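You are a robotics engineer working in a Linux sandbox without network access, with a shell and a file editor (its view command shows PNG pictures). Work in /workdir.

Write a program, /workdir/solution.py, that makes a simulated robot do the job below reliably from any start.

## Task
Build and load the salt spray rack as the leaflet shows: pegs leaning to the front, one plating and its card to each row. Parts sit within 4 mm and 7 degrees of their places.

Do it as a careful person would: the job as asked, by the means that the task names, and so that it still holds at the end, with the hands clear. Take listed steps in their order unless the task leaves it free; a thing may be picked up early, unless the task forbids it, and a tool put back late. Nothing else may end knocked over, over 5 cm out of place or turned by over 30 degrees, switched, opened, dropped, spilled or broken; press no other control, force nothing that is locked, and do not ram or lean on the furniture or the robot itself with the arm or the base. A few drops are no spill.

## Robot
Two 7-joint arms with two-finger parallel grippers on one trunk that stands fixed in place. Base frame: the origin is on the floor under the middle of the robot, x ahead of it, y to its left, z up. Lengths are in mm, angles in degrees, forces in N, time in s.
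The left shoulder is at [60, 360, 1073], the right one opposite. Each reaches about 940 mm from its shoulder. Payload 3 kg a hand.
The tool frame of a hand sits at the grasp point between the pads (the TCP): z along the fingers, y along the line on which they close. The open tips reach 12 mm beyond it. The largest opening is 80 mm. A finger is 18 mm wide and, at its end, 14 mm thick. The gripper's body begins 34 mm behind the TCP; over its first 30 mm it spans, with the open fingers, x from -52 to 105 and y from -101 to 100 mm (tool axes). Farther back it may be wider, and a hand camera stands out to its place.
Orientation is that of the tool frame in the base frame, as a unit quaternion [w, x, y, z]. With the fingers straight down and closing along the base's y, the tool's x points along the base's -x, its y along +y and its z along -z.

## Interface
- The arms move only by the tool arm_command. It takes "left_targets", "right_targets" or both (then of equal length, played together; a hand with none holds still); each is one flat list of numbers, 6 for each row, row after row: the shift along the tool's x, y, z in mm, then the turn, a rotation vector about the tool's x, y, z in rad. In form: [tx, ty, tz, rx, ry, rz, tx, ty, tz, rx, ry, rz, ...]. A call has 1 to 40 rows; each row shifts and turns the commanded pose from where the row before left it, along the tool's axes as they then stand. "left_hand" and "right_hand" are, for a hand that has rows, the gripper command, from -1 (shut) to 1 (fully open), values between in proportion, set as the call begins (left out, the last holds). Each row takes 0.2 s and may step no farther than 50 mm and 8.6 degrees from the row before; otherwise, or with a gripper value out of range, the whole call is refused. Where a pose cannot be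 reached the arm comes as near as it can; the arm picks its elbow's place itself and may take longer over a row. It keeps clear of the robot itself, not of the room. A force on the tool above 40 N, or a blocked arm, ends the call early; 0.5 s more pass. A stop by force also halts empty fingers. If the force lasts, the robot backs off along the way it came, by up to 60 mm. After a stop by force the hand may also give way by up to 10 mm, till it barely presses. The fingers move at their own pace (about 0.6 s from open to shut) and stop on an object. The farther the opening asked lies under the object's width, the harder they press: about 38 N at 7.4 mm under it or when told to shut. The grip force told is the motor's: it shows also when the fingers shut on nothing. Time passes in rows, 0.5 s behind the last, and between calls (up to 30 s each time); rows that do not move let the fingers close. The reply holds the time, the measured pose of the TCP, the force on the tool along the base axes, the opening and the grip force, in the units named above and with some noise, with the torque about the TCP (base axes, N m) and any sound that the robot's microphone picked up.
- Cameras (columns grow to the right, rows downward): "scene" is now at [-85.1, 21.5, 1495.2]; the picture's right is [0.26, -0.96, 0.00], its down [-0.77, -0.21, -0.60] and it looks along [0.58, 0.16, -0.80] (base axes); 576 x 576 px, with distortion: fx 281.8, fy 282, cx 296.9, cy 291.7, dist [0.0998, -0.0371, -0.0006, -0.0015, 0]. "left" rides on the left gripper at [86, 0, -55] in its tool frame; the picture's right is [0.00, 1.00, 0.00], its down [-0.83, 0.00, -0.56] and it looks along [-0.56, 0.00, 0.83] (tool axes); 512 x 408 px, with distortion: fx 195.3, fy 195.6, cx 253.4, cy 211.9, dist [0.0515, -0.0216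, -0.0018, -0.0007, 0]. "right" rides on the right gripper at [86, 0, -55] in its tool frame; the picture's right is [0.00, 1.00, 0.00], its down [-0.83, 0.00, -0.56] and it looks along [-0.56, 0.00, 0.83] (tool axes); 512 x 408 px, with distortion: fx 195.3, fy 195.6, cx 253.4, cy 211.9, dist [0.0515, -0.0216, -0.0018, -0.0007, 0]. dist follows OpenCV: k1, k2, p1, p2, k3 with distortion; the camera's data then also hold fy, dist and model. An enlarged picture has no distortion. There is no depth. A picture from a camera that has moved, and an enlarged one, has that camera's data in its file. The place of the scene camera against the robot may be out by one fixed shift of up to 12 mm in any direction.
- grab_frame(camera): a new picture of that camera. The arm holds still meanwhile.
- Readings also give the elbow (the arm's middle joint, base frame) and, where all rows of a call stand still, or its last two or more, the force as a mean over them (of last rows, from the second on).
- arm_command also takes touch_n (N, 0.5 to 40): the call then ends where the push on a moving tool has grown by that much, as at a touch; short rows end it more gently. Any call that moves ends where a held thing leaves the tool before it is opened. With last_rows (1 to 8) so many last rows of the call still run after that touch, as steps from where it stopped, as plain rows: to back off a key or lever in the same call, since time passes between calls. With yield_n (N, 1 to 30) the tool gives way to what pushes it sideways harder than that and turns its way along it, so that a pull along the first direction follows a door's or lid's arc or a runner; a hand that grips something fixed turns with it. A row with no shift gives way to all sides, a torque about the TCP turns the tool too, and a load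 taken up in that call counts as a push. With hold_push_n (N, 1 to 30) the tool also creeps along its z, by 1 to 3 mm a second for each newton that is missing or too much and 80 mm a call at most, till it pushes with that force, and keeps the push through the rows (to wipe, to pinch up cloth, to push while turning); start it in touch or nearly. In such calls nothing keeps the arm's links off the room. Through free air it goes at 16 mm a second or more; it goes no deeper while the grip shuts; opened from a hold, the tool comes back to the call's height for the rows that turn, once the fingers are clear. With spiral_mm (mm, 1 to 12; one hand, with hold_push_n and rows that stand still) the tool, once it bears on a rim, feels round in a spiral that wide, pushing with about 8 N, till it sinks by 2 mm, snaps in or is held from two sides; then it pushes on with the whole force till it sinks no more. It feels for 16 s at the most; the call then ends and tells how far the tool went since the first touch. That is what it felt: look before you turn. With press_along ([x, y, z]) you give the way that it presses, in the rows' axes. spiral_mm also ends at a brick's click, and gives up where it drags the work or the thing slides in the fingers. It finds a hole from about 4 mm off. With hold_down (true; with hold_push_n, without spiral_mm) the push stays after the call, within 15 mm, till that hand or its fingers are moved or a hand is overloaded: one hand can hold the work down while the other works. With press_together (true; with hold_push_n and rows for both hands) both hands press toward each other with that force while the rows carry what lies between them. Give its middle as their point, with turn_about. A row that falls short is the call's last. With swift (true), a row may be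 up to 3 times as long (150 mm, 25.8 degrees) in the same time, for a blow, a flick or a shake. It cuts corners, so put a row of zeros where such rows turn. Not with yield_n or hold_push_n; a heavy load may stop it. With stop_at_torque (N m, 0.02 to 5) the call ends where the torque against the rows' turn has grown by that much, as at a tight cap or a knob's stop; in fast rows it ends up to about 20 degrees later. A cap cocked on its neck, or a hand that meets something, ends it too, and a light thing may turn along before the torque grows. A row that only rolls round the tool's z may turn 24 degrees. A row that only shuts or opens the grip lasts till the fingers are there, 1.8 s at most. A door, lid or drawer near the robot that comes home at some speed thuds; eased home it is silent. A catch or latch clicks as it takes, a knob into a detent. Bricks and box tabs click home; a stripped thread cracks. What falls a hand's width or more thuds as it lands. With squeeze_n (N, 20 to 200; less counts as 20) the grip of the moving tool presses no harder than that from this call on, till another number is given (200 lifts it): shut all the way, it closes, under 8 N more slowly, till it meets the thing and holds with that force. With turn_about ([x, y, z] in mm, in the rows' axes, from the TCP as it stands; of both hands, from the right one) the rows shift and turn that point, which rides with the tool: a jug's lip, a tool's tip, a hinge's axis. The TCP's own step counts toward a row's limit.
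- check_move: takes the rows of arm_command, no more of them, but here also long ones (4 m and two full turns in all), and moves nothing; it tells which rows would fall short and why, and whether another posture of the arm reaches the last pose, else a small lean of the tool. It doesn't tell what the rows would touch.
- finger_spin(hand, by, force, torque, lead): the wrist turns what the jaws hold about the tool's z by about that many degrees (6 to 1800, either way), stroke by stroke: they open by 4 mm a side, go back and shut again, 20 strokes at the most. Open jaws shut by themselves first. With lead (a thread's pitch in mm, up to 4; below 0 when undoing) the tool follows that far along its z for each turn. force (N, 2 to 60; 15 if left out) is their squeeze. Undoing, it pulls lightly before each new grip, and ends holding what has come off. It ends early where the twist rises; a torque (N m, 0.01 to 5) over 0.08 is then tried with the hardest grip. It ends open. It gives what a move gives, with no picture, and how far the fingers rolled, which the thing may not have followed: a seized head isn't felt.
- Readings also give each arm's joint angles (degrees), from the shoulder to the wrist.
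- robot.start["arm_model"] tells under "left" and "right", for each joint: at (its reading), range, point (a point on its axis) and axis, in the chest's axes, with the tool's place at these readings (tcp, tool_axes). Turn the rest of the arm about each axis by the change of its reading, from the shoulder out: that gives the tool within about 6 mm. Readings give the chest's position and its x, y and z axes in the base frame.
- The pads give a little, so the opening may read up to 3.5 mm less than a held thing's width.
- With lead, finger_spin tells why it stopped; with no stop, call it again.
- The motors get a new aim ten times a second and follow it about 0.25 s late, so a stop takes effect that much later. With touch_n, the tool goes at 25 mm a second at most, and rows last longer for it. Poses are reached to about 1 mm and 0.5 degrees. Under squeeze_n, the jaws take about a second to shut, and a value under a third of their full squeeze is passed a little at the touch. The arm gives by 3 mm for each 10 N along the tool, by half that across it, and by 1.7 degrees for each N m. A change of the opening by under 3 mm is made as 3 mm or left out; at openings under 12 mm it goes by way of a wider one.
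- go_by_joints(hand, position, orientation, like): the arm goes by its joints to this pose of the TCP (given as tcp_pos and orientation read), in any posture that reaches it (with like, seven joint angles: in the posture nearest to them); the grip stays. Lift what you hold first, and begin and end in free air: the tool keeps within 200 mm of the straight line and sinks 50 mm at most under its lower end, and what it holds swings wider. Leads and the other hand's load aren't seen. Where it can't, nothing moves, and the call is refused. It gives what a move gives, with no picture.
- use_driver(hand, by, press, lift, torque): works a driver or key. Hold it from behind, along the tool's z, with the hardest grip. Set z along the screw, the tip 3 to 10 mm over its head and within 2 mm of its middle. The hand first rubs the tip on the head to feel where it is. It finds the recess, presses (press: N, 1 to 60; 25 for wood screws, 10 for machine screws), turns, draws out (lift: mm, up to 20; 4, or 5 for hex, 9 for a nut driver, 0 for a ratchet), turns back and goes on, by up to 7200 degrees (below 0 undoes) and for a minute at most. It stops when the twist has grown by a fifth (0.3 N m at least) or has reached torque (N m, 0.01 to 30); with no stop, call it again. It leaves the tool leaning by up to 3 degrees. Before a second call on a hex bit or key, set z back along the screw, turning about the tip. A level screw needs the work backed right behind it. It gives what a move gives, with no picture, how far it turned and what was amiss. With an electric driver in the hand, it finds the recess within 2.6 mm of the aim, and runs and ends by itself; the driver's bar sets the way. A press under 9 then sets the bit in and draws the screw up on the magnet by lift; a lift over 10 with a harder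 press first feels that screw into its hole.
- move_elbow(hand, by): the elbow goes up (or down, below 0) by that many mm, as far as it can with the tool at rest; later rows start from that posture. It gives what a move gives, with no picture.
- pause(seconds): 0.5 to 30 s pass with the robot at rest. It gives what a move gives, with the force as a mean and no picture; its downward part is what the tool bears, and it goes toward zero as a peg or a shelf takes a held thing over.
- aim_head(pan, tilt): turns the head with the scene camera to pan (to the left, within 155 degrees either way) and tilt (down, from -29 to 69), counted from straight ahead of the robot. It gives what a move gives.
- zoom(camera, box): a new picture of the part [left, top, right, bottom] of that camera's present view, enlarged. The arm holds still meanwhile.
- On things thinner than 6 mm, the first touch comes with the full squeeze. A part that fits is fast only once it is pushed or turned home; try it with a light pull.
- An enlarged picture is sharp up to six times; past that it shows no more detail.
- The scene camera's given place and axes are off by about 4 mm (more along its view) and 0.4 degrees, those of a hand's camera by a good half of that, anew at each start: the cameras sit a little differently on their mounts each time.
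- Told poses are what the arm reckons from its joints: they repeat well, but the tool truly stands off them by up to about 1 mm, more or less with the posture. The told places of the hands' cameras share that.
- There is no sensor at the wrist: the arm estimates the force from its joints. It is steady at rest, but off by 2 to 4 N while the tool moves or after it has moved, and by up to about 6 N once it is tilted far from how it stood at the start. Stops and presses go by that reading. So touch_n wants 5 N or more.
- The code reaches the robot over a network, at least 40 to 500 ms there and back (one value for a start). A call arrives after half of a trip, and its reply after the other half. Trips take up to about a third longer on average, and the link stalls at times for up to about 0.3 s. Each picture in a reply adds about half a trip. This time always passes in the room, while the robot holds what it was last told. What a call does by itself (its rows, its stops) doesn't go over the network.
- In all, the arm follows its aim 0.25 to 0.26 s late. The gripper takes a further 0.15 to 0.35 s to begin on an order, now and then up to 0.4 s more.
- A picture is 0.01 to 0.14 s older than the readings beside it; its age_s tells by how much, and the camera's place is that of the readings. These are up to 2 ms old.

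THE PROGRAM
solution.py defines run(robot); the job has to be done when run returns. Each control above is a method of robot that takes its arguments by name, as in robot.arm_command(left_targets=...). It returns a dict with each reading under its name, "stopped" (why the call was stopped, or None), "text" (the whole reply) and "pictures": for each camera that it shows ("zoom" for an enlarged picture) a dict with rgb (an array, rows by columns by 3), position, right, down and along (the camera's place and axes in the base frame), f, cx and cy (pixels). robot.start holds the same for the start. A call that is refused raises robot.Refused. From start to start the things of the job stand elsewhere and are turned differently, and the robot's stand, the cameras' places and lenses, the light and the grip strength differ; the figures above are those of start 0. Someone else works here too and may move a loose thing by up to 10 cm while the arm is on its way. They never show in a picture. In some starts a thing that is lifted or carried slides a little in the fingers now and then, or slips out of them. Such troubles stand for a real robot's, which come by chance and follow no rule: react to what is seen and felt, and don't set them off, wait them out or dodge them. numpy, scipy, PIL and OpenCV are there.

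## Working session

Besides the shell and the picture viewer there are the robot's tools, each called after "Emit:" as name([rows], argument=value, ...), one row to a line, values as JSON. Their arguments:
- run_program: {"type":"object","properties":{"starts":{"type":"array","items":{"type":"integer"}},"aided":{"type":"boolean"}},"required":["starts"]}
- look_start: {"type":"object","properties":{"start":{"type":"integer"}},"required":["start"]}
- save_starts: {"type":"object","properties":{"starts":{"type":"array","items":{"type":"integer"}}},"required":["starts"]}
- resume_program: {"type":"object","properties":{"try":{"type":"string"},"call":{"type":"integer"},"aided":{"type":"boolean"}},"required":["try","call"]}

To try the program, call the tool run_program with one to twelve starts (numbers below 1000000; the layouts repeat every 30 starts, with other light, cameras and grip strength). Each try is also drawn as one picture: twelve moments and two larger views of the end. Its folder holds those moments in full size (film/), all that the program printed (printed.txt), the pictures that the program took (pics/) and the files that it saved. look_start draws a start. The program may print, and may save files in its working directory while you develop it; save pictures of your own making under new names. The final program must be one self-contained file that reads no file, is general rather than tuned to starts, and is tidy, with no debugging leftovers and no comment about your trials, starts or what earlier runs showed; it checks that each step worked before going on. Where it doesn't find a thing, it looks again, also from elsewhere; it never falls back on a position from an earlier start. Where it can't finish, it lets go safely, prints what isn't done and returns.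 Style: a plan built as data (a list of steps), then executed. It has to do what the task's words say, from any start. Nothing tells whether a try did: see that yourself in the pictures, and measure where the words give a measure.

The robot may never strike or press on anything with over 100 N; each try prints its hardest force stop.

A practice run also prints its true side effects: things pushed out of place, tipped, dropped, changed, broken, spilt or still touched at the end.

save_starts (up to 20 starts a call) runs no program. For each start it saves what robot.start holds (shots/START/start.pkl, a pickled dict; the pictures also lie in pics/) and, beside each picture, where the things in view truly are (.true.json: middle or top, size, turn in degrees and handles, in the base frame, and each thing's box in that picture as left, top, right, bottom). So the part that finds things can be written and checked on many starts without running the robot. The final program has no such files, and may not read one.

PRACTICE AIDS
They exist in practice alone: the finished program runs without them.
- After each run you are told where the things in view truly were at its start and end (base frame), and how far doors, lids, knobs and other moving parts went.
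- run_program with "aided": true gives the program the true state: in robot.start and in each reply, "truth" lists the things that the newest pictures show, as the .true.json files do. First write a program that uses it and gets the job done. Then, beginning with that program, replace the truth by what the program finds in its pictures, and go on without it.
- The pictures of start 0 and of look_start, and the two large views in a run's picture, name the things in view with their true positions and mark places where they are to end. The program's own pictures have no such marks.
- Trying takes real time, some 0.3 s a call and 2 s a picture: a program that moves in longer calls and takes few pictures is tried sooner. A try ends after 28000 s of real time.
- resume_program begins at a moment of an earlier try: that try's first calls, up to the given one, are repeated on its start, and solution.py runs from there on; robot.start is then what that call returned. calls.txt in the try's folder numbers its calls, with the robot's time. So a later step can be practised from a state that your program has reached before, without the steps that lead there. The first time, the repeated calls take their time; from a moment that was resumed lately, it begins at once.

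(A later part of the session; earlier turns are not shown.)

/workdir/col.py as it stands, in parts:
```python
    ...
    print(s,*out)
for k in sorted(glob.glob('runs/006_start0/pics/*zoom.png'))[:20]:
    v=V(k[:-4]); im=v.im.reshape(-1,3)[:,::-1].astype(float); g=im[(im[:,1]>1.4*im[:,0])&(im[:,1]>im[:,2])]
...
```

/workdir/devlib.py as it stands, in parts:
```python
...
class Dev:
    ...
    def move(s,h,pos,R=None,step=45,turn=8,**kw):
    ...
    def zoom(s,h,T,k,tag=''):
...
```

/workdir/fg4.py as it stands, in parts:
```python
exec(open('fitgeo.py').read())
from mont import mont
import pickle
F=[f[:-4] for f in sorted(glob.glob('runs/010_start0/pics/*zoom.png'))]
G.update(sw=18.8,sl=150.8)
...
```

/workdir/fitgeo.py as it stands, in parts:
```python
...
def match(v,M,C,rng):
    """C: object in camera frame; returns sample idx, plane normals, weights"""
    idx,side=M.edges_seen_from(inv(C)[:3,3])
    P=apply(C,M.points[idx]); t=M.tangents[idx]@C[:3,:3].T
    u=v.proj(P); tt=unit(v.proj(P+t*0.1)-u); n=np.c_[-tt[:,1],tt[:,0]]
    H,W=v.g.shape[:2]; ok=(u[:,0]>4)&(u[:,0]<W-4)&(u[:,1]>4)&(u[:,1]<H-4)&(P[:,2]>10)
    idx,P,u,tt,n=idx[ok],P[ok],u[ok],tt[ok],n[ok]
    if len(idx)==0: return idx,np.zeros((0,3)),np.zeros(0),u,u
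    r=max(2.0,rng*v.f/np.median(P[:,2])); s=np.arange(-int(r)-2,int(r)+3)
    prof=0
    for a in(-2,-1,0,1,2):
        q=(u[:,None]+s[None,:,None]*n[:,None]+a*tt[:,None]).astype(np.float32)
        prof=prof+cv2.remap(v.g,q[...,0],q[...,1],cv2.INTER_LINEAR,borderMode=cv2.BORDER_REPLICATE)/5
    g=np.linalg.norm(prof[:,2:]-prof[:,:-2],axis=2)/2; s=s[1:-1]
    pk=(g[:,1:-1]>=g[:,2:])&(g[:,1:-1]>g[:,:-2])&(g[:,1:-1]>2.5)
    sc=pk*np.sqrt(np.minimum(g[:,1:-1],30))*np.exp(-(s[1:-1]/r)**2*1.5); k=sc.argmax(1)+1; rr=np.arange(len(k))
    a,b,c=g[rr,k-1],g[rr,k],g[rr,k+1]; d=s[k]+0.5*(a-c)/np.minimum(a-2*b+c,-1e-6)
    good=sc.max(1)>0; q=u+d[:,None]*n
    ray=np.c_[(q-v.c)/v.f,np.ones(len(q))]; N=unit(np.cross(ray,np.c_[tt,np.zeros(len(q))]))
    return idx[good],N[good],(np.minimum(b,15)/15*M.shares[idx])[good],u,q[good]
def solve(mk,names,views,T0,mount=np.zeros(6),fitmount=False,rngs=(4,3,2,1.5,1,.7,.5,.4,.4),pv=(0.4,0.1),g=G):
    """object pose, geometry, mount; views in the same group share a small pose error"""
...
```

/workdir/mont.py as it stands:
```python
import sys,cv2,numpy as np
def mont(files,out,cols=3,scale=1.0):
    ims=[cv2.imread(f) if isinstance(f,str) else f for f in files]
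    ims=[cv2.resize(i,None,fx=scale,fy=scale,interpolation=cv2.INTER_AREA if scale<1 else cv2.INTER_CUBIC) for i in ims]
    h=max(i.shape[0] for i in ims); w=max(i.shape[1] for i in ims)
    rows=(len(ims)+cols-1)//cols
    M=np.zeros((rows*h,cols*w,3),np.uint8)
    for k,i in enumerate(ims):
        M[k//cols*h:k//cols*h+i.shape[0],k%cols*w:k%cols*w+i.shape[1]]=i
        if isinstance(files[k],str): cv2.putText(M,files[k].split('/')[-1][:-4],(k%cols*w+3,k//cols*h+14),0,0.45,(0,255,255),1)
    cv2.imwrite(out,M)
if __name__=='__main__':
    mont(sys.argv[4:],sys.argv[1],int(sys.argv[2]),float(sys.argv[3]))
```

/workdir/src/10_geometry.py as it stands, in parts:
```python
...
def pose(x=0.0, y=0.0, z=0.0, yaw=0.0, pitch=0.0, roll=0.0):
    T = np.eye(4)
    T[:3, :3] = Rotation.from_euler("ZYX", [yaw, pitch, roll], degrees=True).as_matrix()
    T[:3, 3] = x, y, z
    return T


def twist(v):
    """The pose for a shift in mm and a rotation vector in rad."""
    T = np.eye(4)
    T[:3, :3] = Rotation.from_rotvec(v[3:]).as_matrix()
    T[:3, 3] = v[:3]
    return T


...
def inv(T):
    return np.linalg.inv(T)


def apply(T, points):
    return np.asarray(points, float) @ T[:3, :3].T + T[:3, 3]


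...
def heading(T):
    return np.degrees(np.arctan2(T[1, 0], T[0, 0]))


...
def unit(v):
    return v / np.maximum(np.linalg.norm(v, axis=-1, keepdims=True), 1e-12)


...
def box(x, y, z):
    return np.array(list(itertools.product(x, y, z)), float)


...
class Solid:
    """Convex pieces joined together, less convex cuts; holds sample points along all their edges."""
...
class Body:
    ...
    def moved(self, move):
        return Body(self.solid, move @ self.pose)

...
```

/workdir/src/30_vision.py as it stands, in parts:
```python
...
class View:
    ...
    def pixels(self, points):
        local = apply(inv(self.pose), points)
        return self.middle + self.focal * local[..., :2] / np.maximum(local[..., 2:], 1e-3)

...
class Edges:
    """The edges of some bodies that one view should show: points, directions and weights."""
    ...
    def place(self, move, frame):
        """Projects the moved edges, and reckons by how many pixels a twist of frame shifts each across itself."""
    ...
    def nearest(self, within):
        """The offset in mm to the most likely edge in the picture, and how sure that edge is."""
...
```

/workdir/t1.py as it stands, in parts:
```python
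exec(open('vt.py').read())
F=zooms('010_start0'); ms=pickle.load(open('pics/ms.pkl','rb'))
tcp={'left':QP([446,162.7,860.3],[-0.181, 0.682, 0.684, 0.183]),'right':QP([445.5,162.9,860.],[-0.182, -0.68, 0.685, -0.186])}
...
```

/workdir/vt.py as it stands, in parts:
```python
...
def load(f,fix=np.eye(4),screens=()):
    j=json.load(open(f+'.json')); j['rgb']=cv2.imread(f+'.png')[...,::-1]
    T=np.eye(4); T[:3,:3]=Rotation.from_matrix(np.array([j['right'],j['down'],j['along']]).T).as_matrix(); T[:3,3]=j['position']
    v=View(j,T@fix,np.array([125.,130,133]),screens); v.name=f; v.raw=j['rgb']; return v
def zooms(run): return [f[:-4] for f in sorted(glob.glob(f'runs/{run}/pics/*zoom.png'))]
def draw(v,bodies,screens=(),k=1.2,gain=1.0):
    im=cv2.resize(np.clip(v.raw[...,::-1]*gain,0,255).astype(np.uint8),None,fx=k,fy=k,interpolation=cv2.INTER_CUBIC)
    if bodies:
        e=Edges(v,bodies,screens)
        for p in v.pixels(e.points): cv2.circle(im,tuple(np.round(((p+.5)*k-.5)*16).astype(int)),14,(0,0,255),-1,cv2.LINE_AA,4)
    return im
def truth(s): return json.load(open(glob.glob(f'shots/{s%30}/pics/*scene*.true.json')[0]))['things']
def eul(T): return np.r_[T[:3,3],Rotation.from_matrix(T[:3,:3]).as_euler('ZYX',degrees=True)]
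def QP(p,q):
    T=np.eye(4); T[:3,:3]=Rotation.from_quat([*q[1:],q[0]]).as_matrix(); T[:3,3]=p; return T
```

View /workdir/pics/m.png

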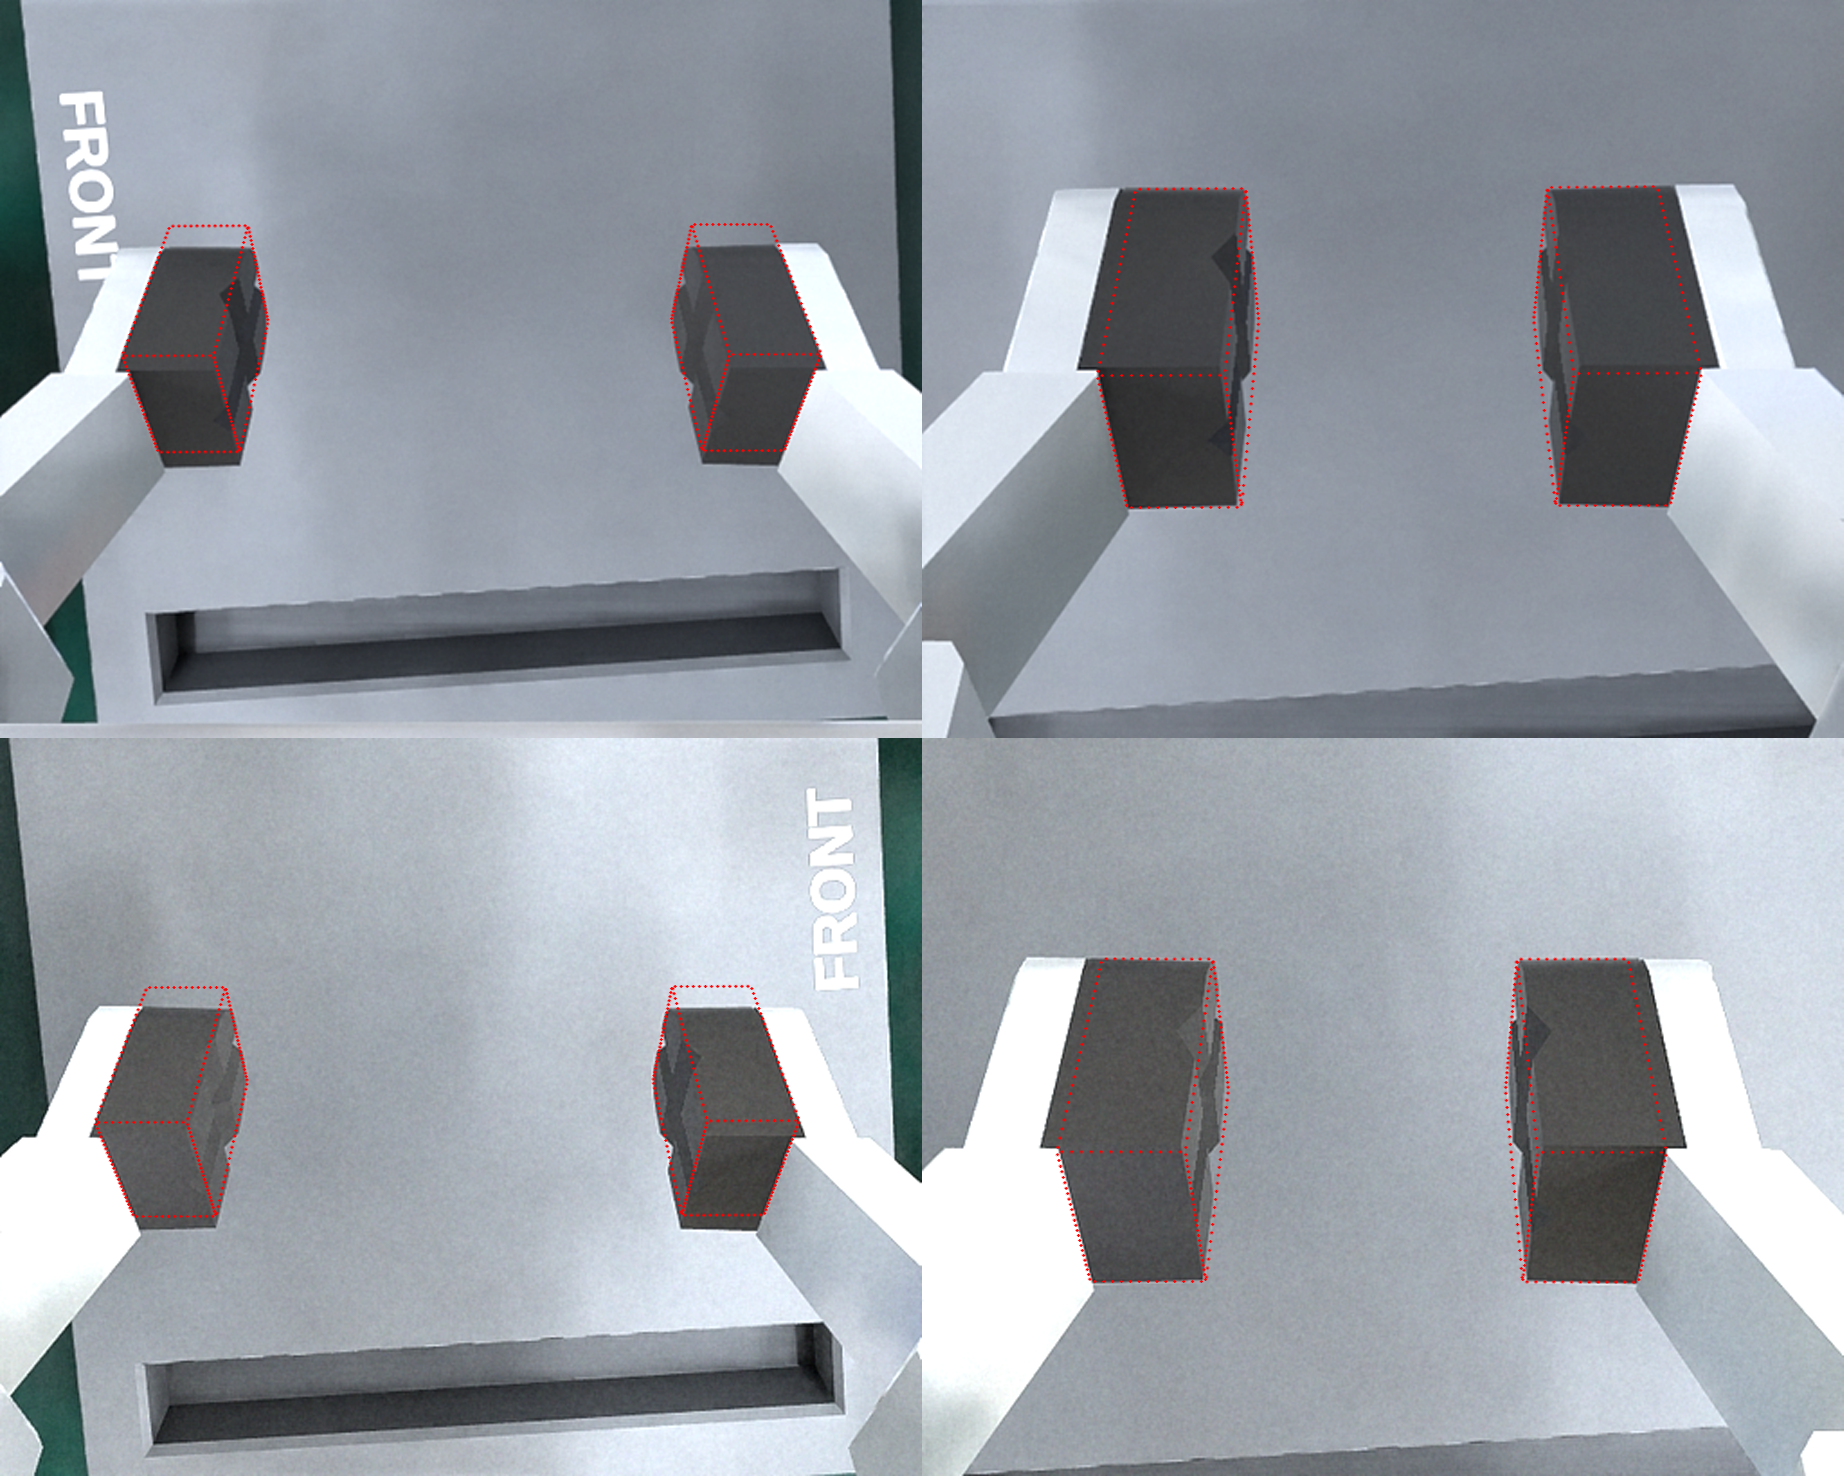

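```bash
cd /workdir && cat > t2.py <<'E'
exec(open('vt.py').read())
from scipy.optimize import least_squares
F=zooms('010_start0'); ms=pickle.load(open('pics/ms.pkl','rb'))
tcp={'left':QP([446,162.7,860.3],[-0.181, 0.682, 0.684, 0.183]),'right':QP([445.5,162.9,860.],[-0.182, -0.68, 0.685, -0.186])}
v24=load(F[7],twist(ms['left'])); v50=load(F[6],twist(ms['left']))
obs={'A':[(1120,189),(1673,186),(165,248),(777,245)],'B':[(1079,368),(1719,368),(117,372),(826,368)],'C':[(1098,370),(1701,369),(130,373),(814,370)],'D':[(1128,507),(1670,505),(163,467),(779,465)],'E':[(1237,505),(1560,504),(241,465),(703,463)]}
C={}
for n,o in obs.items():
    def r(p):
        out=[]
        for (v,w,s,off),q in zip(((v24,24,-1,922),(v24,24,1,922),(v50,50,-1,0),(v50,50,1,0)),o):
            out+=list(v.pixels(apply(tcp['left'],[p[0],s*(w/2+p[1]),p[2]]))-((np.array(q)-[off,0]+.5)/1.8-.5))
        return out
    s=least_squares(r,[0,5,0]); print(n,s.x,s.fun); C[n]=s.x
class Wire:
    def __init__(self, segments):
        t=np.linspace(.1,.9,16)[:,None]
        self.points=np.vstack([a+(b-a)*t for a,b in segments]); self.tangents=np.repeat([unit(b-a) for a,b in segments],16,0); self.shares=np.ones(len(self.points))
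    def edges_seen_from(self,eye): return np.arange(len(self.points))
def wire(p,w):
    xf,xb,z0,z1,ya,yb,yc,yd,ye=p
    S=np.array([[(xf,1,z1),(xf,9,z1)],[(xf,ya,z1),(xf,yb,z0)],[(xf,yc,z0),(xb,yd,z0)],[(xb,8,z0),(xb,0.5,z0)],[(xb,ye,z0),(xb+5,ye,z0)]])
    return Wire([(s+[0,w/2,0])*[1,k,1] for s in S for k in(1,-1)])
views=[(h,w,load(F[k+j],twist(ms[h]))) for h,k in(('left',5),('right',14)) for j,w in enumerate((80,50,24,8))]
p=np.array([C['B'][0],C['D'][0],(C['B'][2]+C['D'][2])/2,C['A'][2],C['A'][1],C['B'][1],C['C'][1],C['D'][1],C['E'][1]]); x=np.r_[p,np.zeros(12)]
def T(x,h): return tcp[h]@twist(x[9:15] if h=='left' else x[15:])
for rng in(1.5,1.2,1,.7,.5,.4):
    M=[]
    for h,w,v in views:
        W=wire(x[:9],w); e=Edges(v,[Body(W,T(x,h))],()); assert len(e.points)==160; e.place(np.eye(4),np.eye(4)); o,su=e.nearest(rng)
        M.append((e.pixels+e.across*(o*e.per_mm)[:,None],e.across/e.per_mm[:,None]*np.sqrt(su)[:,None]))
    def r(x): return np.r_[np.concatenate([((v.pixels(apply(T(x,h),wire(x[:9],w).points))-m[0])*m[1]).sum(1) for (h,w,v),m in zip(views,M)]),x[9:]/np.tile([.5,.5,.5,.002,.002,.002],2)*.1]
    s=least_squares(r,x,loss='cauchy',f_scale=rng/4,x_scale='jac'); x=s.x
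print(x[:9],x[9:15],x[15:],np.median(np.abs(s.fun)))
ims=[]
for h,w,v in views:
    b=Body(wire(x[:9],w),tcp[h])
    for d in ([0,0,0],[3,-3,2],[-3,2,3]):
        b2=b.moved(pose(*d)); r=fit([b2],[v],v.pose,(2,2,2,.3,.3,.3)); print(h,w,eul(inv(tcp[h])@r.move@b2.pose),round(r.support,2),end=' | ')
    print()
    if w in(50,24): ims.append(draw(v,[b2.moved(r.move)],k=1.8,gain=1.6))
mont(ims,'pics/m.png',2)
for h,k in(('left',5),('right',14)): print(h,eul(inv(T(x,h))@load(F[k+1],twist(ms[h])).pose))
E
python3 t2.py
```

```text
A [7.47 9.45 9.82] [ 0.34  0.04  0.37  0.15 -0.19 -0.12 -0.23 -0.17]
B [ 7.87  9.43 -5.8 ] [ 0.5   0.76  0.63 -1.01  0.72  0.04  0.51  0.31]
C [ 7.98  8.13 -5.99] [ 0.27  0.55  0.34 -0.56  0.41  0.11  0.3  -0.11]
D [-8.51  8.05 -6.38] [ 0.17  0.3   0.26 -0.07  0.72  0.11  0.58 -0.45]
E [-9.53  0.09 -5.7 ] [ 0.36  0.03  0.42 -0.3   0.06  0.27 -0.03  0.12]
[ 8.44 -8.89 -5.82  9.67  9.38  9.53  7.97  8.26 -0.11] [-0.38 -0.12 -0.34  0.    0.04  0.  ] [ 0.37 -0.23  0.35  0.    0.03  0.  ] 0.030500802221435794
left 80 [-0.32 -0.17 -0.34  0.04  0.09 -0.04] 0.79 | left 80 [-0.33 -0.11 -0.35  0.14  0.23  0.04] 0.79 | left 80 [-0.3  -0.22 -0.35 -0.06  0.08 -0.11] 0.79 | 
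left 50 [-0.37 -0.15 -0.23  0.03  0.11 -0.07] 0.94 | left 50 [-0.37 -0.13 -0.25  0.12  0.24 -0.01] 0.93 | left 50 [-0.34 -0.17 -0.25 -0.06  0.09 -0.13] 0.92 | 
left 24 [-0.47 -0.11 -0.18  0.01  0.08 -0.03] 0.99 | left 24 [-0.46 -0.11 -0.2   0.1   0.21  0.03] 0.99 | left 24 [-0.41 -0.12 -0.21 -0.08  0.07 -0.09] 0.99 | 
left 8 [-0.6  -0.1  -0.09  0.01  0.05 -0.01] 1.0 | left 8 [-0.58 -0.1  -0.13  0.09  0.18  0.05] 1.0 | left 8 [-0.5  -0.1  -0.17 -0.07  0.04 -0.07] 1.0 | 
right 80 [ 0.42 -0.25  0.36  0.07  0.11 -0.  ] 0.84 | right 80 [ 0.45 -0.3   0.35 -0.04  0.05 -0.07] 0.85 | right 80 [ 0.43 -0.2   0.35  0.16  0.22  0.06] 0.84 | 
right 50 [ 0.35 -0.24  0.44  0.03  0.15 -0.02] 0.94 | right 50 [ 0.39 -0.26  0.42 -0.06  0.09 -0.08] 0.94 | right 50 [ 0.37 -0.22  0.42  0.12  0.26  0.04] 0.94 | 
right 24 [ 0.27 -0.24  0.48  0.04  0.11 -0.  ] 1.0 | right 24 [ 0.32 -0.24  0.45 -0.05  0.05 -0.06] 1.0 | right 24 [ 0.3  -0.23  0.45  0.12  0.23  0.05] 1.0 | 
right 8 [ 0.18 -0.22  0.54  0.01  0.08  0.01] 1.0 | right 8 [ 0.28 -0.22  0.49 -0.08  0.03 -0.05] 1.0 | right 8 [ 0.24 -0.22  0.49  0.09  0.2   0.07] 1.0 | 
left [ 85.76  -1.05 -51.48  90.11   0.16 -36.15]
right [ 86.87   1.31 -50.35  89.98  -0.02 -35.63]
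```

```bash
cd /workdir && python3 - <<'E'
s=open('t2.py').read()
s=s.replace("xf,xb,z0,z1,ya,yb,yc,yd,ye=p","xf,xb,z0,z1,ya,xa,yc,zb,ye=p")
s=s.replace("S=np.array([[(xf,1,z1),(xf,9,z1)],[(xf,ya,z1),(xf,yb,z0)],[(xf,yc,z0),(xb,yd,z0)],[(xb,8,z0),(xb,0.5,z0)],[(xb,ye,z0),(xb+5,ye,z0)]])",
"S=np.array([[(xa,1,z1),(xa,9,z1)],[(xa,ya,z1),(xf,ya,z0)],[(xf,yc,z0),(xb,yc,zb)],[(xb,8,zb),(xb,0.5,zb)],[(xb,ye,zb),(xb+5,ye,zb)]])")
s=s.replace("p=np.array([C['B'][0],C['D'][0],(C['B'][2]+C['D'][2])/2,C['A'][2],C['A'][1],C['B'][1],C['C'][1],C['D'][1],C['E'][1]])","p=np.array([8.2,-9,-6,9.8,9.45,8.2,8.1,-6,0])")
s=s.replace("twist(x[9:15] if h=='left' else x[15:])","twist((x[9:15] if h=='left' else x[15:])*[1,1,1,0,0,0])")
open('t2.py','w').write(s)
E
python3 t2.py | tail -11
```

```text
[ 8.45 -8.61 -5.93  9.58  9.46  8.52  8.09 -5.77 -0.13] [-0.37 -0.12 -0.34  0.    0.   -0.  ] [ 0.37 -0.24  0.34  0.    0.    0.  ] 0.03018280707926585
left 80 [-0.36 -0.17 -0.35  0.04  0.01 -0.05] 0.79 | left 80 [-0.37 -0.12 -0.36  0.14  0.14  0.02] 0.79 | left 80 [-0.34 -0.22 -0.36 -0.05 -0.   -0.11] 0.79 | 
left 50 [-0.37 -0.15 -0.31  0.04 -0.   -0.06] 0.92 | left 50 [-0.38 -0.13 -0.32  0.13  0.13 -0.  ] 0.92 | left 50 [-0.35 -0.16 -0.33 -0.05 -0.02 -0.12] 0.92 | 
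left 24 [-0.4  -0.11 -0.32  0.02 -0.02 -0.04] 1.0 | left 24 [-0.39 -0.11 -0.34  0.11  0.11  0.02] 1.0 | left 24 [-0.36 -0.12 -0.35 -0.06 -0.03 -0.1 ] 0.99 | 
left 8 [-0.4  -0.1  -0.32  0.02 -0.03 -0.02] 1.0 | left 8 [-0.39 -0.1  -0.35  0.1   0.1   0.04] 1.0 | left 8 [-0.31 -0.1  -0.38 -0.06 -0.03 -0.08] 1.0 | 
right 80 [ 0.38 -0.26  0.33  0.04  0.   -0.02] 0.82 | right 80 [ 0.4  -0.31  0.32 -0.06 -0.05 -0.08] 0.83 | right 80 [ 0.39 -0.21  0.32  0.13  0.11  0.04] 0.81 | 
right 50 [ 0.36 -0.25  0.36  0.02  0.03 -0.02] 0.95 | right 50 [ 0.39 -0.27  0.34 -0.07 -0.03 -0.08] 0.95 | right 50 [ 0.37 -0.23  0.34  0.11  0.14  0.04] 0.95 | 
right 24 [ 0.36 -0.23  0.34  0.02  0.    0.  ] 1.0 | right 24 [ 0.4  -0.24  0.32 -0.06 -0.05 -0.06] 1.0 | right 24 [ 0.38 -0.23  0.32  0.11  0.12  0.05] 1.0 | 
right 8 [ 0.38 -0.22  0.33  0.01 -0.    0.01] 1.0 | right 8 [ 0.46 -0.21  0.28 -0.08 -0.06 -0.05] 1.0 | right 8 [ 0.44 -0.22  0.28  0.09  0.12  0.07] 1.0 | 
left [ 83.78  -0.82 -54.65  90.27   0.14 -34.01]
right [ 85.31   1.47 -52.94  90.07  -0.04 -33.91]
```

```bash
cd /workdir && cat > t3.py <<'E'
exec(open('vt.py').read())
def feat(rgb,white):
    l=np.log((rgb+4)/(white+4)); return np.stack([l.mean(-1),l[...,0]-l[...,2],l[...,1]-(l[...,0]+l[...,2])/2],-1)
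def inside(v,b,er=2):
    m=np.zeros(v.rgb.shape[:2],np.uint8)
    for p in b.solid.pieces: cv2.fillConvexPoly(m,cv2.convexHull(np.rint(v.pixels(apply(b.pose,p))).astype(np.int32)),1)
    return v.rgb[cv2.erode(m,np.ones((2*er+1,)*2))>0]
S={}; ims=[]
for s in range(10):
    t=truth(s); F=zooms(f'007_start{s}')
    P=lambda x: pose(*x['centre'][:2],x['foot_top_z'][0],x['yaw'])
    b=Body(BASE,P([x for x in t if 'base' in x['name']][0])); v=load(F[1]); t0=time.time()
    r=fit([b],[v],b.pose,(8,8,8,.3,.3,.5)); fix=inv(v.pose)@inv(r.move)@v.pose
    print(s,'base',eul(inv(b.pose)@r.move@b.pose),round(r.support,2),round(time.time()-t0,2))
    V=[load(f,fix) for f in F]; white=np.median(inside(V[1],b),0)
    S.setdefault('base',[]).append(feat(inside(V[1],b),white))
    for x in t:
        n=x['name']; sol=END if 'end' in n else BAR if 'bar' in n else NUT if 'nut' in n else CARD if 'card' in n else None
        if sol is None: continue
        v=V[3] if sol in(NUT,CARD) else V[2] if sol is BAR else V[1]; o=Body(sol,P(x)); r=fit([o],[v],o.pose,(3,3,.5,.2,.2,1))
        if s<2: print('   ',n,eul(inv(o.pose)@r.move@o.pose)[:4],round(r.support,2))
        o=o.moved(r.move)
        if sol is CARD: o=Body(Solid([box((-12,12),(-2,2),(14,40))]),o.pose)
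        S.setdefault(n,[]).append(feat(inside(v,o),white))
        if sol is NUT:
            o2=o.moved(pose(0,24,0)); S.setdefault('tray',[]).append(feat(inside(v,o2,5),white))
        if 'red' in n:
            st=Body(STAND,o.pose@pose(50,0,-5)); S.setdefault('wood',[]).append(feat(inside(v,st),white))
            if s<3: ims.append(draw(v,[st]))
    L=Body(LEAFLET,pose(b.pose[0,3]+137,b.pose[1,3],750,-90)); r=fit([L],[V[0]],L.pose,(15,15,.5,.5,.2,2)); L=L.moved(r.move); print('    leaflet',eul(L.pose)-eul(b.pose),heading(L.pose),r.support)
    S.setdefault('leaflet',[]).append(feat(inside(V[0],L),white))
    if s<3: ims.append(draw(V[0],[L]))
    g=V[0].rgb.reshape(-1,3); S.setdefault('bench',[]).append(feat(g[(g[:,1]>1.4*g[:,0])&(g[:,1]>g[:,2])],white))
for n,l in S.items():
    a=np.vstack(l); print(f'{n:20s}',*[np.percentile(a[:,k],[10,25,50,75,90]) for k in range(3)])
mont(ims,'pics/m.png',3)
E
python3 t3.py
```

```text
0 base [-5.08  1.19 -6.49 -0.23  0.01 -0.27] 0.76 0.11
    stepped rack end [ 0.11  0.52 -0.05  0.05] 0.93
    stepped rack end [0.15 0.02 0.06 0.25] 0.89
    peg bar [-0.63  0.47  0.    0.2 ] 0.88
    silver test nut [0.13 1.38 0.   0.16] 0.85
    silver test nut [0.1  1.68 0.01 0.18] 0.87
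    silver test nut [1.13 1.85 0.02 0.15] 0.84
    silver test nut [ 0.19  2.03  0.02 -0.  ] 0.8
    blue lot card [-0.04  1.04  0.02 -0.09] 0.62
    peg bar [-0.14  1.15  0.01  0.57] 0.94
    gold test nut [-0.06  1.86  0.05  0.35] 0.87
    gold test nut [-0.05  1.02  0.03  0.29] 0.87
    gold test nut [0.09 1.68 0.03 0.21] 0.94
    gold test nut [0.03 1.72 0.04 0.28] 0.9
    red lot card [-4.33 -6.13 -0.18 -0.04] 0.65
    peg bar [-0.64  0.94  0.01 -0.09] 0.68
    leaflet [127.02 -20.43   0.19  -2.39   0.04   1.06] -88.39379772700185 0.8603948896631824
1 base [-0.83  3.03  6.91 -0.45  0.27  0.09] 0.81 0.08
    stepped rack end [-0.48 -1.27 -0.25  0.05] 0.94
    stepped rack end [ 1.21 -0.82 -0.23  0.34] 0.9
    peg bar [-1.23 -0.39  0.03  0.7 ] 0.9
    silver test nut [0.38 2.52 0.04 0.06] 0.71
    silver test nut [0.31 3.1  0.04 0.08] 0.75
    silver test nut [-0.06  3.8   0.06  0.23] 0.78
    silver test nut [-0.51  2.43  0.04  0.06] 0.71
    blue lot card [-2.39  0.97  0.06  0.09] 0.79
    peg bar [-0.82  0.4   0.06  0.62] 0.9
    gold test nut [-0.79  3.17  0.05  0.2 ] 0.92
    gold test nut [0.08 3.26 0.04 0.15] 0.88
    gold test nut [-0.56  3.48  0.05  0.08] 0.82
    gold test nut [-0.69  3.38  0.05  0.15] 0.91
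    red lot card [-1.7  -2.63 -0.07  0.17] 0.74
    peg bar [-1.5  -0.62  0.02  0.96] 0.9
    leaflet [128.25 -46.25   0.3   -0.56   0.09   0.33] -85.56150128065453 0.824157955865273
2 base [-3.41 -0.72 -3.61  0.46 -0.07 -0.11] 0.8 0.07
    leaflet [124.74   7.39   0.37   1.55   0.19   0.34] -87.44785698722023 0.8160278745644601
3 base [-3.41 -1.34 -2.08  0.25 -0.02 -0.03] 0.81 0.09
    leaflet [124.01 -13.74   0.16   2.52   0.04   0.95] -89.48305340170177 0.8601950766372503
4 base [ 8.06  6.15  6.8  -0.17 -0.11  0.09] 0.75 0.08
    leaflet [140.32  37.8    0.21  -2.61   0.2    0.22] -87.61498919791161 0.813240418118467
5 base [ 6.69 -4.37  7.2   0.48 -0.11 -0.  ] 0.77 0.07
    leaflet [133.93 -12.85  -0.29  -4.47  -0.05   0.74] -90.47255768742494 0.9584947735191638
6 base [ 6.73 11.32  9.03 -0.18  0.15  0.34] 0.81 0.08
    leaflet [140.59  11.36   0.11   2.7    0.12   1.01] -90.30173774724202 0.7140534262485483
7 base [-1.67  8.91  6.46 -0.62  0.14  0.09] 0.79 0.07
    leaflet [118.96  29.77   0.11   4.23   0.2    0.41] -86.77179299113321 0.8131753774680605
8 base [ 7.38  3.56  0.59  0.44 -0.09 -0.17] 0.81 0.07
    leaflet [131.37 -45.06   0.41  -0.51   0.19   0.52] -86.51412380981692 0.7962833914053427
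9 base [-4.46 12.47  1.72 -0.24 -0.1   0.18] 0.81 0.07
    leaflet [137.12   4.81   0.13   3.05   0.18   0.2 ] -86.95241034736667 0.7934959349593497
base                 [-0.44 -0.05  0.    0.02  0.04] [-0.01 -0.01  0.    0.01  0.02] [-0.01 -0.    0.    0.    0.01]
stepped rack end     [0.17 0.26 0.35 0.44 0.58] [0.09 0.1  0.11 0.12 0.13] [0.01 0.01 0.02 0.02 0.02]
peg bar              [-0.2   0.11  0.4   0.49  0.54] [0.09 0.11 0.12 0.12 0.13] [0.01 0.01 0.01 0.02 0.04]
silver test nut      [-0.9   0.16  0.35  0.41  0.43] [-0.11 -0.04 -0.02 -0.01  0.  ] [0.03 0.03 0.04 0.04 0.05]
tray                 [0.3  0.35 0.39 0.41 0.43] [0.12 0.12 0.13 0.13 0.14] [0.01 0.01 0.01 0.02 0.02]
blue lot card        [-0.72 -0.61 -0.53 -0.35  0.3 ] [-1.34 -1.27 -1.19 -0.77 -0.09] [-0.12 -0.1  -0.07 -0.04 -0.02]
gold test nut        [-1.11 -0.52 -0.26 -0.16 -0.11] [0.72 1.1  1.25 1.34 1.4 ] [0.16 0.29 0.36 0.41 0.43]
red lot card         [-1.07 -0.92 -0.78 -0.16  0.3 ] [0.29 0.6  1.58 1.69 1.75] [-0.53 -0.51 -0.46 -0.16 -0.07]
wood                 [-1.09 -0.68 -0.47 -0.18 -0.1 ] [-0.32  0.58  0.74  0.82  0.87] [-0.08  0.06  0.08  0.1   0.38]
leaflet              [-0.17  0.14  0.41  0.47  0.5 ] [-0.03 -0.    0.01  0.02  0.03] [-0.01 -0.   -0.    0.    0.01]
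bench                [-1.21 -1.06 -0.92 -0.81 -0.73] [-0.85 -0.68 -0.55 -0.45 -0.35] [0.32 0.37 0.43 0.5  0.59]
```

View /workdir/pics/m.png

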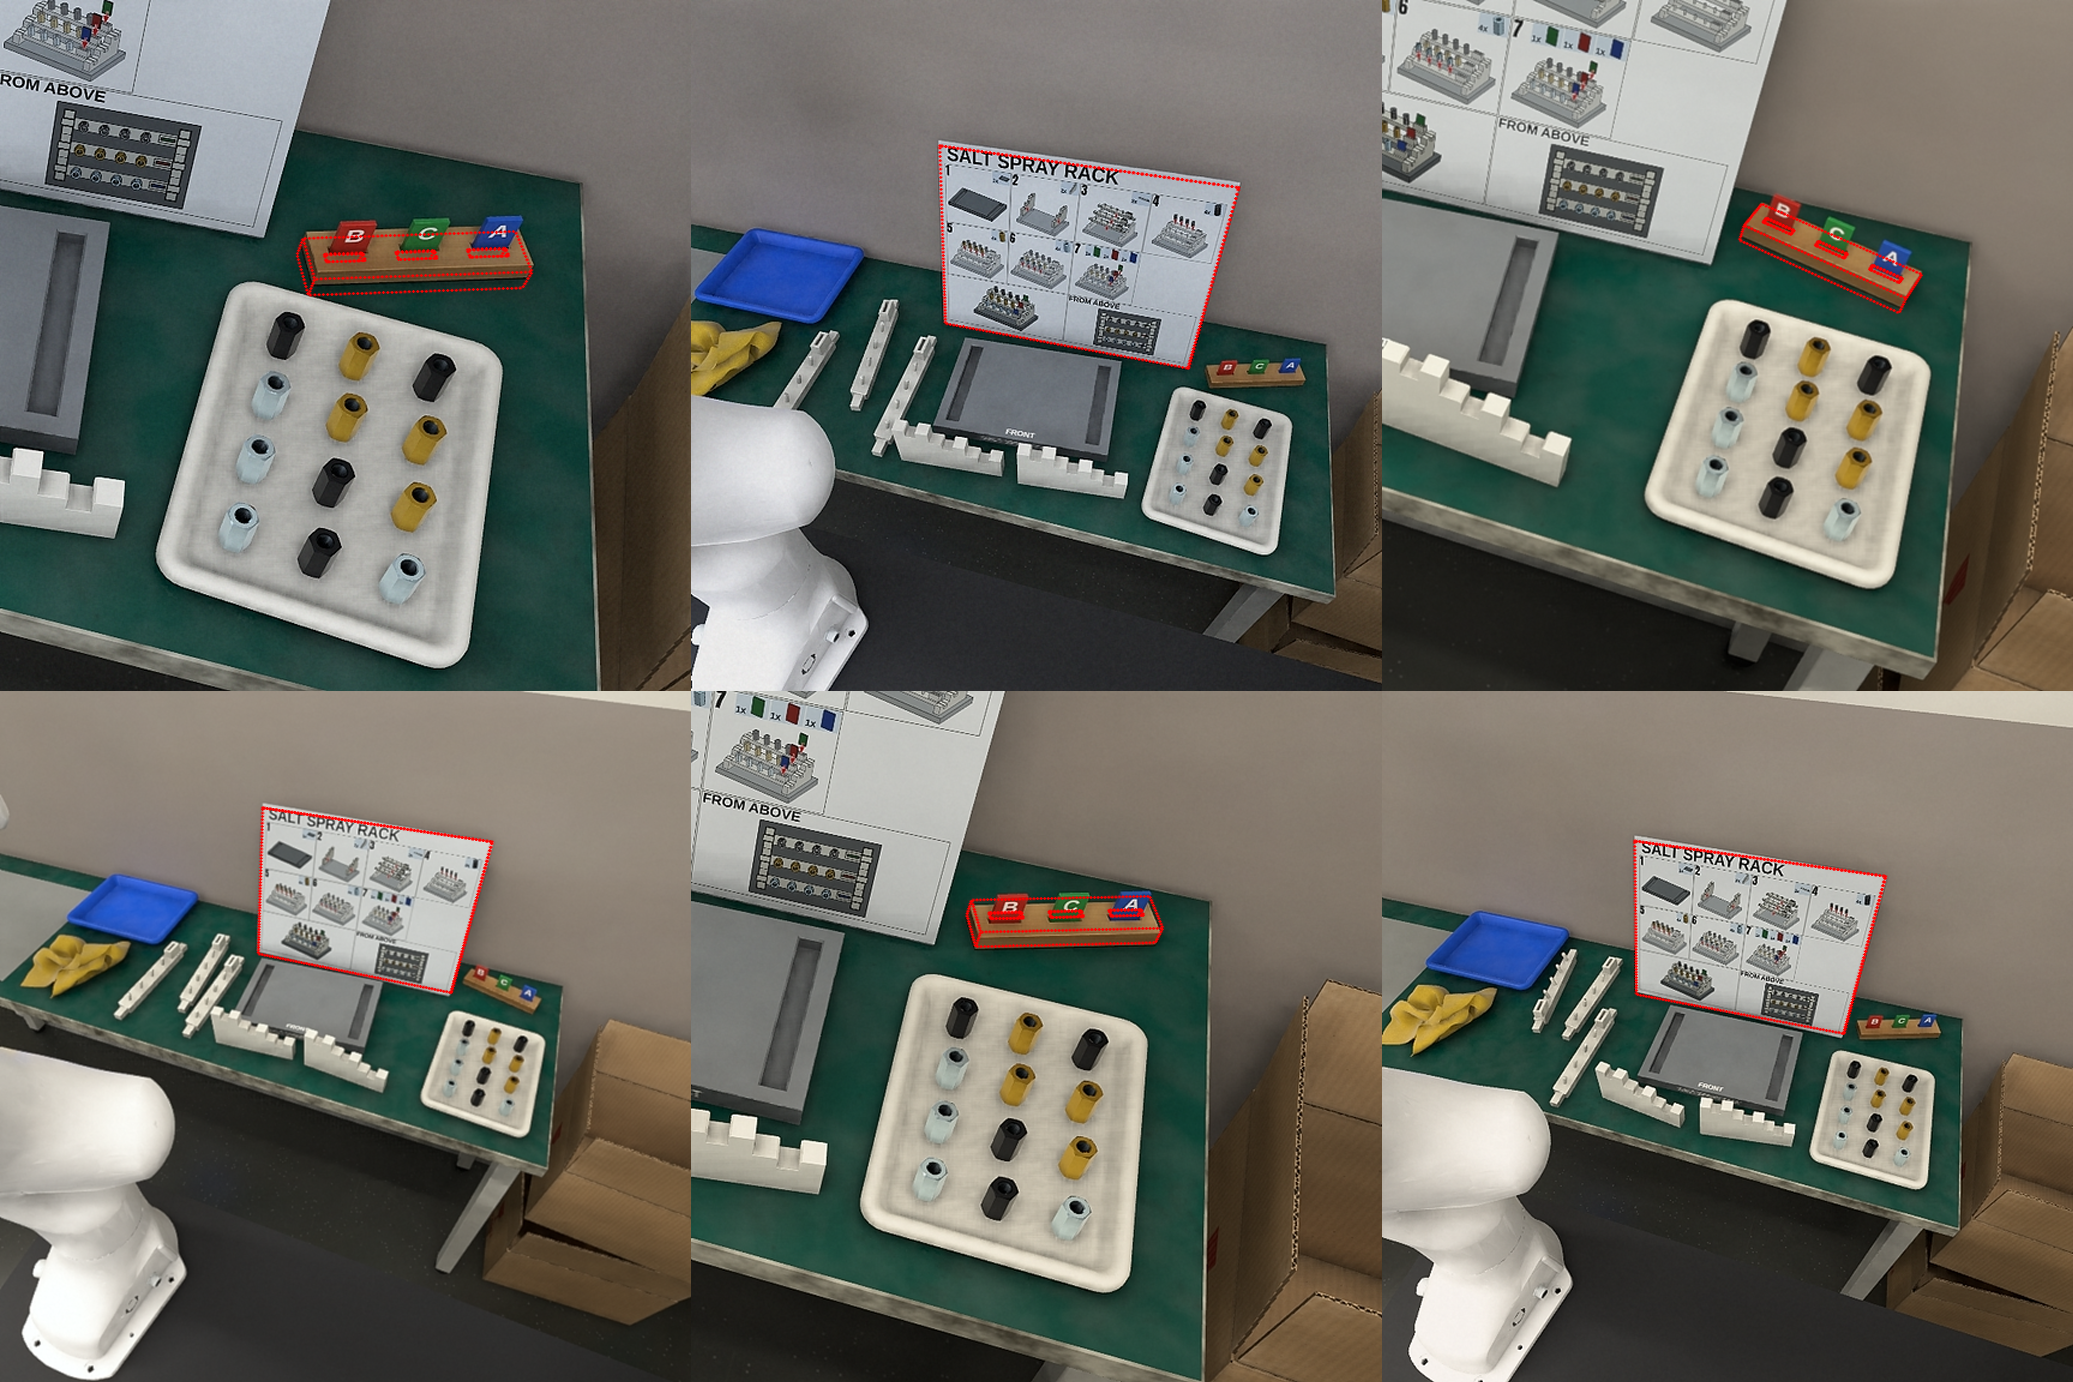

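```bash
cd /workdir && cat > fg5.py <<'E'
import re
src=open('fitgeo.py').read().replace("idx,side=M.edges_seen_from","idx=M.edges_seen_from")
open('fitgeo.py','w').write(src)
exec(src)
from mont import mont
import pickle
ms=pickle.load(open('pics/ms.pkl','rb')); m=ms['right']+np.array([.24,.3,-.45,0,0,0])*0
F=[f[:-4] for f in sorted(glob.glob('runs/006_start0/pics/*zoom.png'))]
g=dict(L=150,W=30,H=20,pl=27,pw=7,p=50)
def stand(g): return Solid([box((-g['L']/2,g['L']/2),(-g['W']/2,g['W']/2),(0,g['H'])),*[box((x-12,x+12),(-2,2),(5,45)) for x in(-g['p'],0,g['p'])]],step=2)
for it in range(2): _,ims=solve(stand,['L','W','H'],[V(F[k]) for k in(43,44,45,46,47,48)],pose(583.5,-171.5,750,-72),m,g=g,rngs=(5,4,3,2,1.5,1.5,1.5,1,.7,.5))
F=[f[:-4] for f in sorted(glob.glob('runs/010_start0/pics/*zoom.png'))]
g=dict(G); g['nk']=1.3; g['nb']=4.5; g['nch']=5.3
_,i2=solve(nut,['nAF','nH','nb','nch','nk'],[V(F[21])],pose(332,-77,753,-95),m,g=g,rngs=(2,1.5,1,.7,.5,.4,.3))
_,i3=solve(nut,['nAF','nH','nb','nch','nk'],[V(F[18])],pose(382,-81,753,-95),m,g=g,rngs=(2,1.5,1,.7,.5,.4,.3))
mont(ims[:4]+i2+i3,'pics/m.png',3)
E
python3 fg5.py | grep -v view
cat > t4.py <<'E'
exec(open('vt.py').read())
V=[]
for s in range(10):
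    t=truth(s); F=zooms(f'007_start{s}'); x=[x for x in t if 'base' in x['name']][0]
    b=Body(BASE,pose(*x['centre'][:2],750,x['yaw'])); v=load(F[1]); r=fit([b],[v],b.pose,(8,8,8,.3,.3,.5)); V.append((b,load(F[0],inv(v.pose)@inv(r.move)@v.pose)))
for lean in(14,15,16):
  for H,W in((297,420),(301,420),(305,420),(301,424),(305,428)):
    S=Solid([apply(pose(roll=-lean),box((-W/2,W/2),(0,.5),(0,H)))],step=6); o=[]
    for b,v in V:
        L=Body(S,pose(b.pose[0,3]+130,b.pose[1,3],750,-88)); r=fit([L],[v],L.pose,(20,10,.3,.1,.1,2)); L=L.moved(r.move); o.append((r.support,L.pose[0,3]-b.pose[0,3]))
    print(lean,H,W,np.mean(o,0))
E
python3 t4.py
```

```text
pose [ 584.38 -171.9   749.7 ] -72.29231954452523 mount [ 1.55 -0.63  1.32] [ 0.2  -0.02  0.01] sd [0. 0. 0.] med 0.09009044428886925
{'L': (149.74, 0.2), 'W': (34.9, 0.06), 'H': (16.43, 0.08)}
pose [ 584.45 -171.82  749.57] -72.26116618902705 mount [ 1.55 -0.63  1.32] [ 0.2  -0.02  0.01] sd [0. 0. 0.] med 0.09525384819012217
{'L': (151.01, 0.17), 'W': (36.0, 0.06), 'H': (14.84, 0.09)}
pose [332.9  -76.87 753.01] -94.82301940364844 mount [ 1.55 -0.63  1.32] [ 0.2  -0.02  0.01] sd [0. 0. 0.] med 0.02890766134482803
{'nAF': (16.97, 0.26), 'nH': (30.15, 0.42), 'nb': (4.62, 0.16), 'nch': (5.3, 0.2), 'nk': (0.94, 0.28)}
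pose [383.2  -81.35 753.01] -94.87761415970103 mount [ 1.55 -0.63  1.32] [ 0.2  -0.02  0.01] sd [0. 0. 0.] med 0.0233912195166468
{'nAF': (16.97, 0.27), 'nH': (30.37, 0.43), 'nb': (4.57, 0.18), 'nch': (5.33, 0.18), 'nk': (1.01, 0.34)}
14 297 420 [  0.8  134.75]
14 301 420 [  0.77 130.81]
14 305 420 [  0.99 127.39]
14 301 424 [  0.78 133.19]
14 305 428 [  0.87 127.83]
15 297 420 [  0.8  132.24]
15 301 420 [  0.8  130.45]
15 305 420 [  0.99 125.17]
15 301 424 [  0.91 131.36]
15 305 428 [  0.86 126.16]
16 297 420 [  0.77 129.3 ]
16 301 420 [  0.92 129.1 ]
16 305 420 [  0.84 122.05]
16 301 424 [  1.   128.74]
16 305 428 [  0.73 123.08]
```

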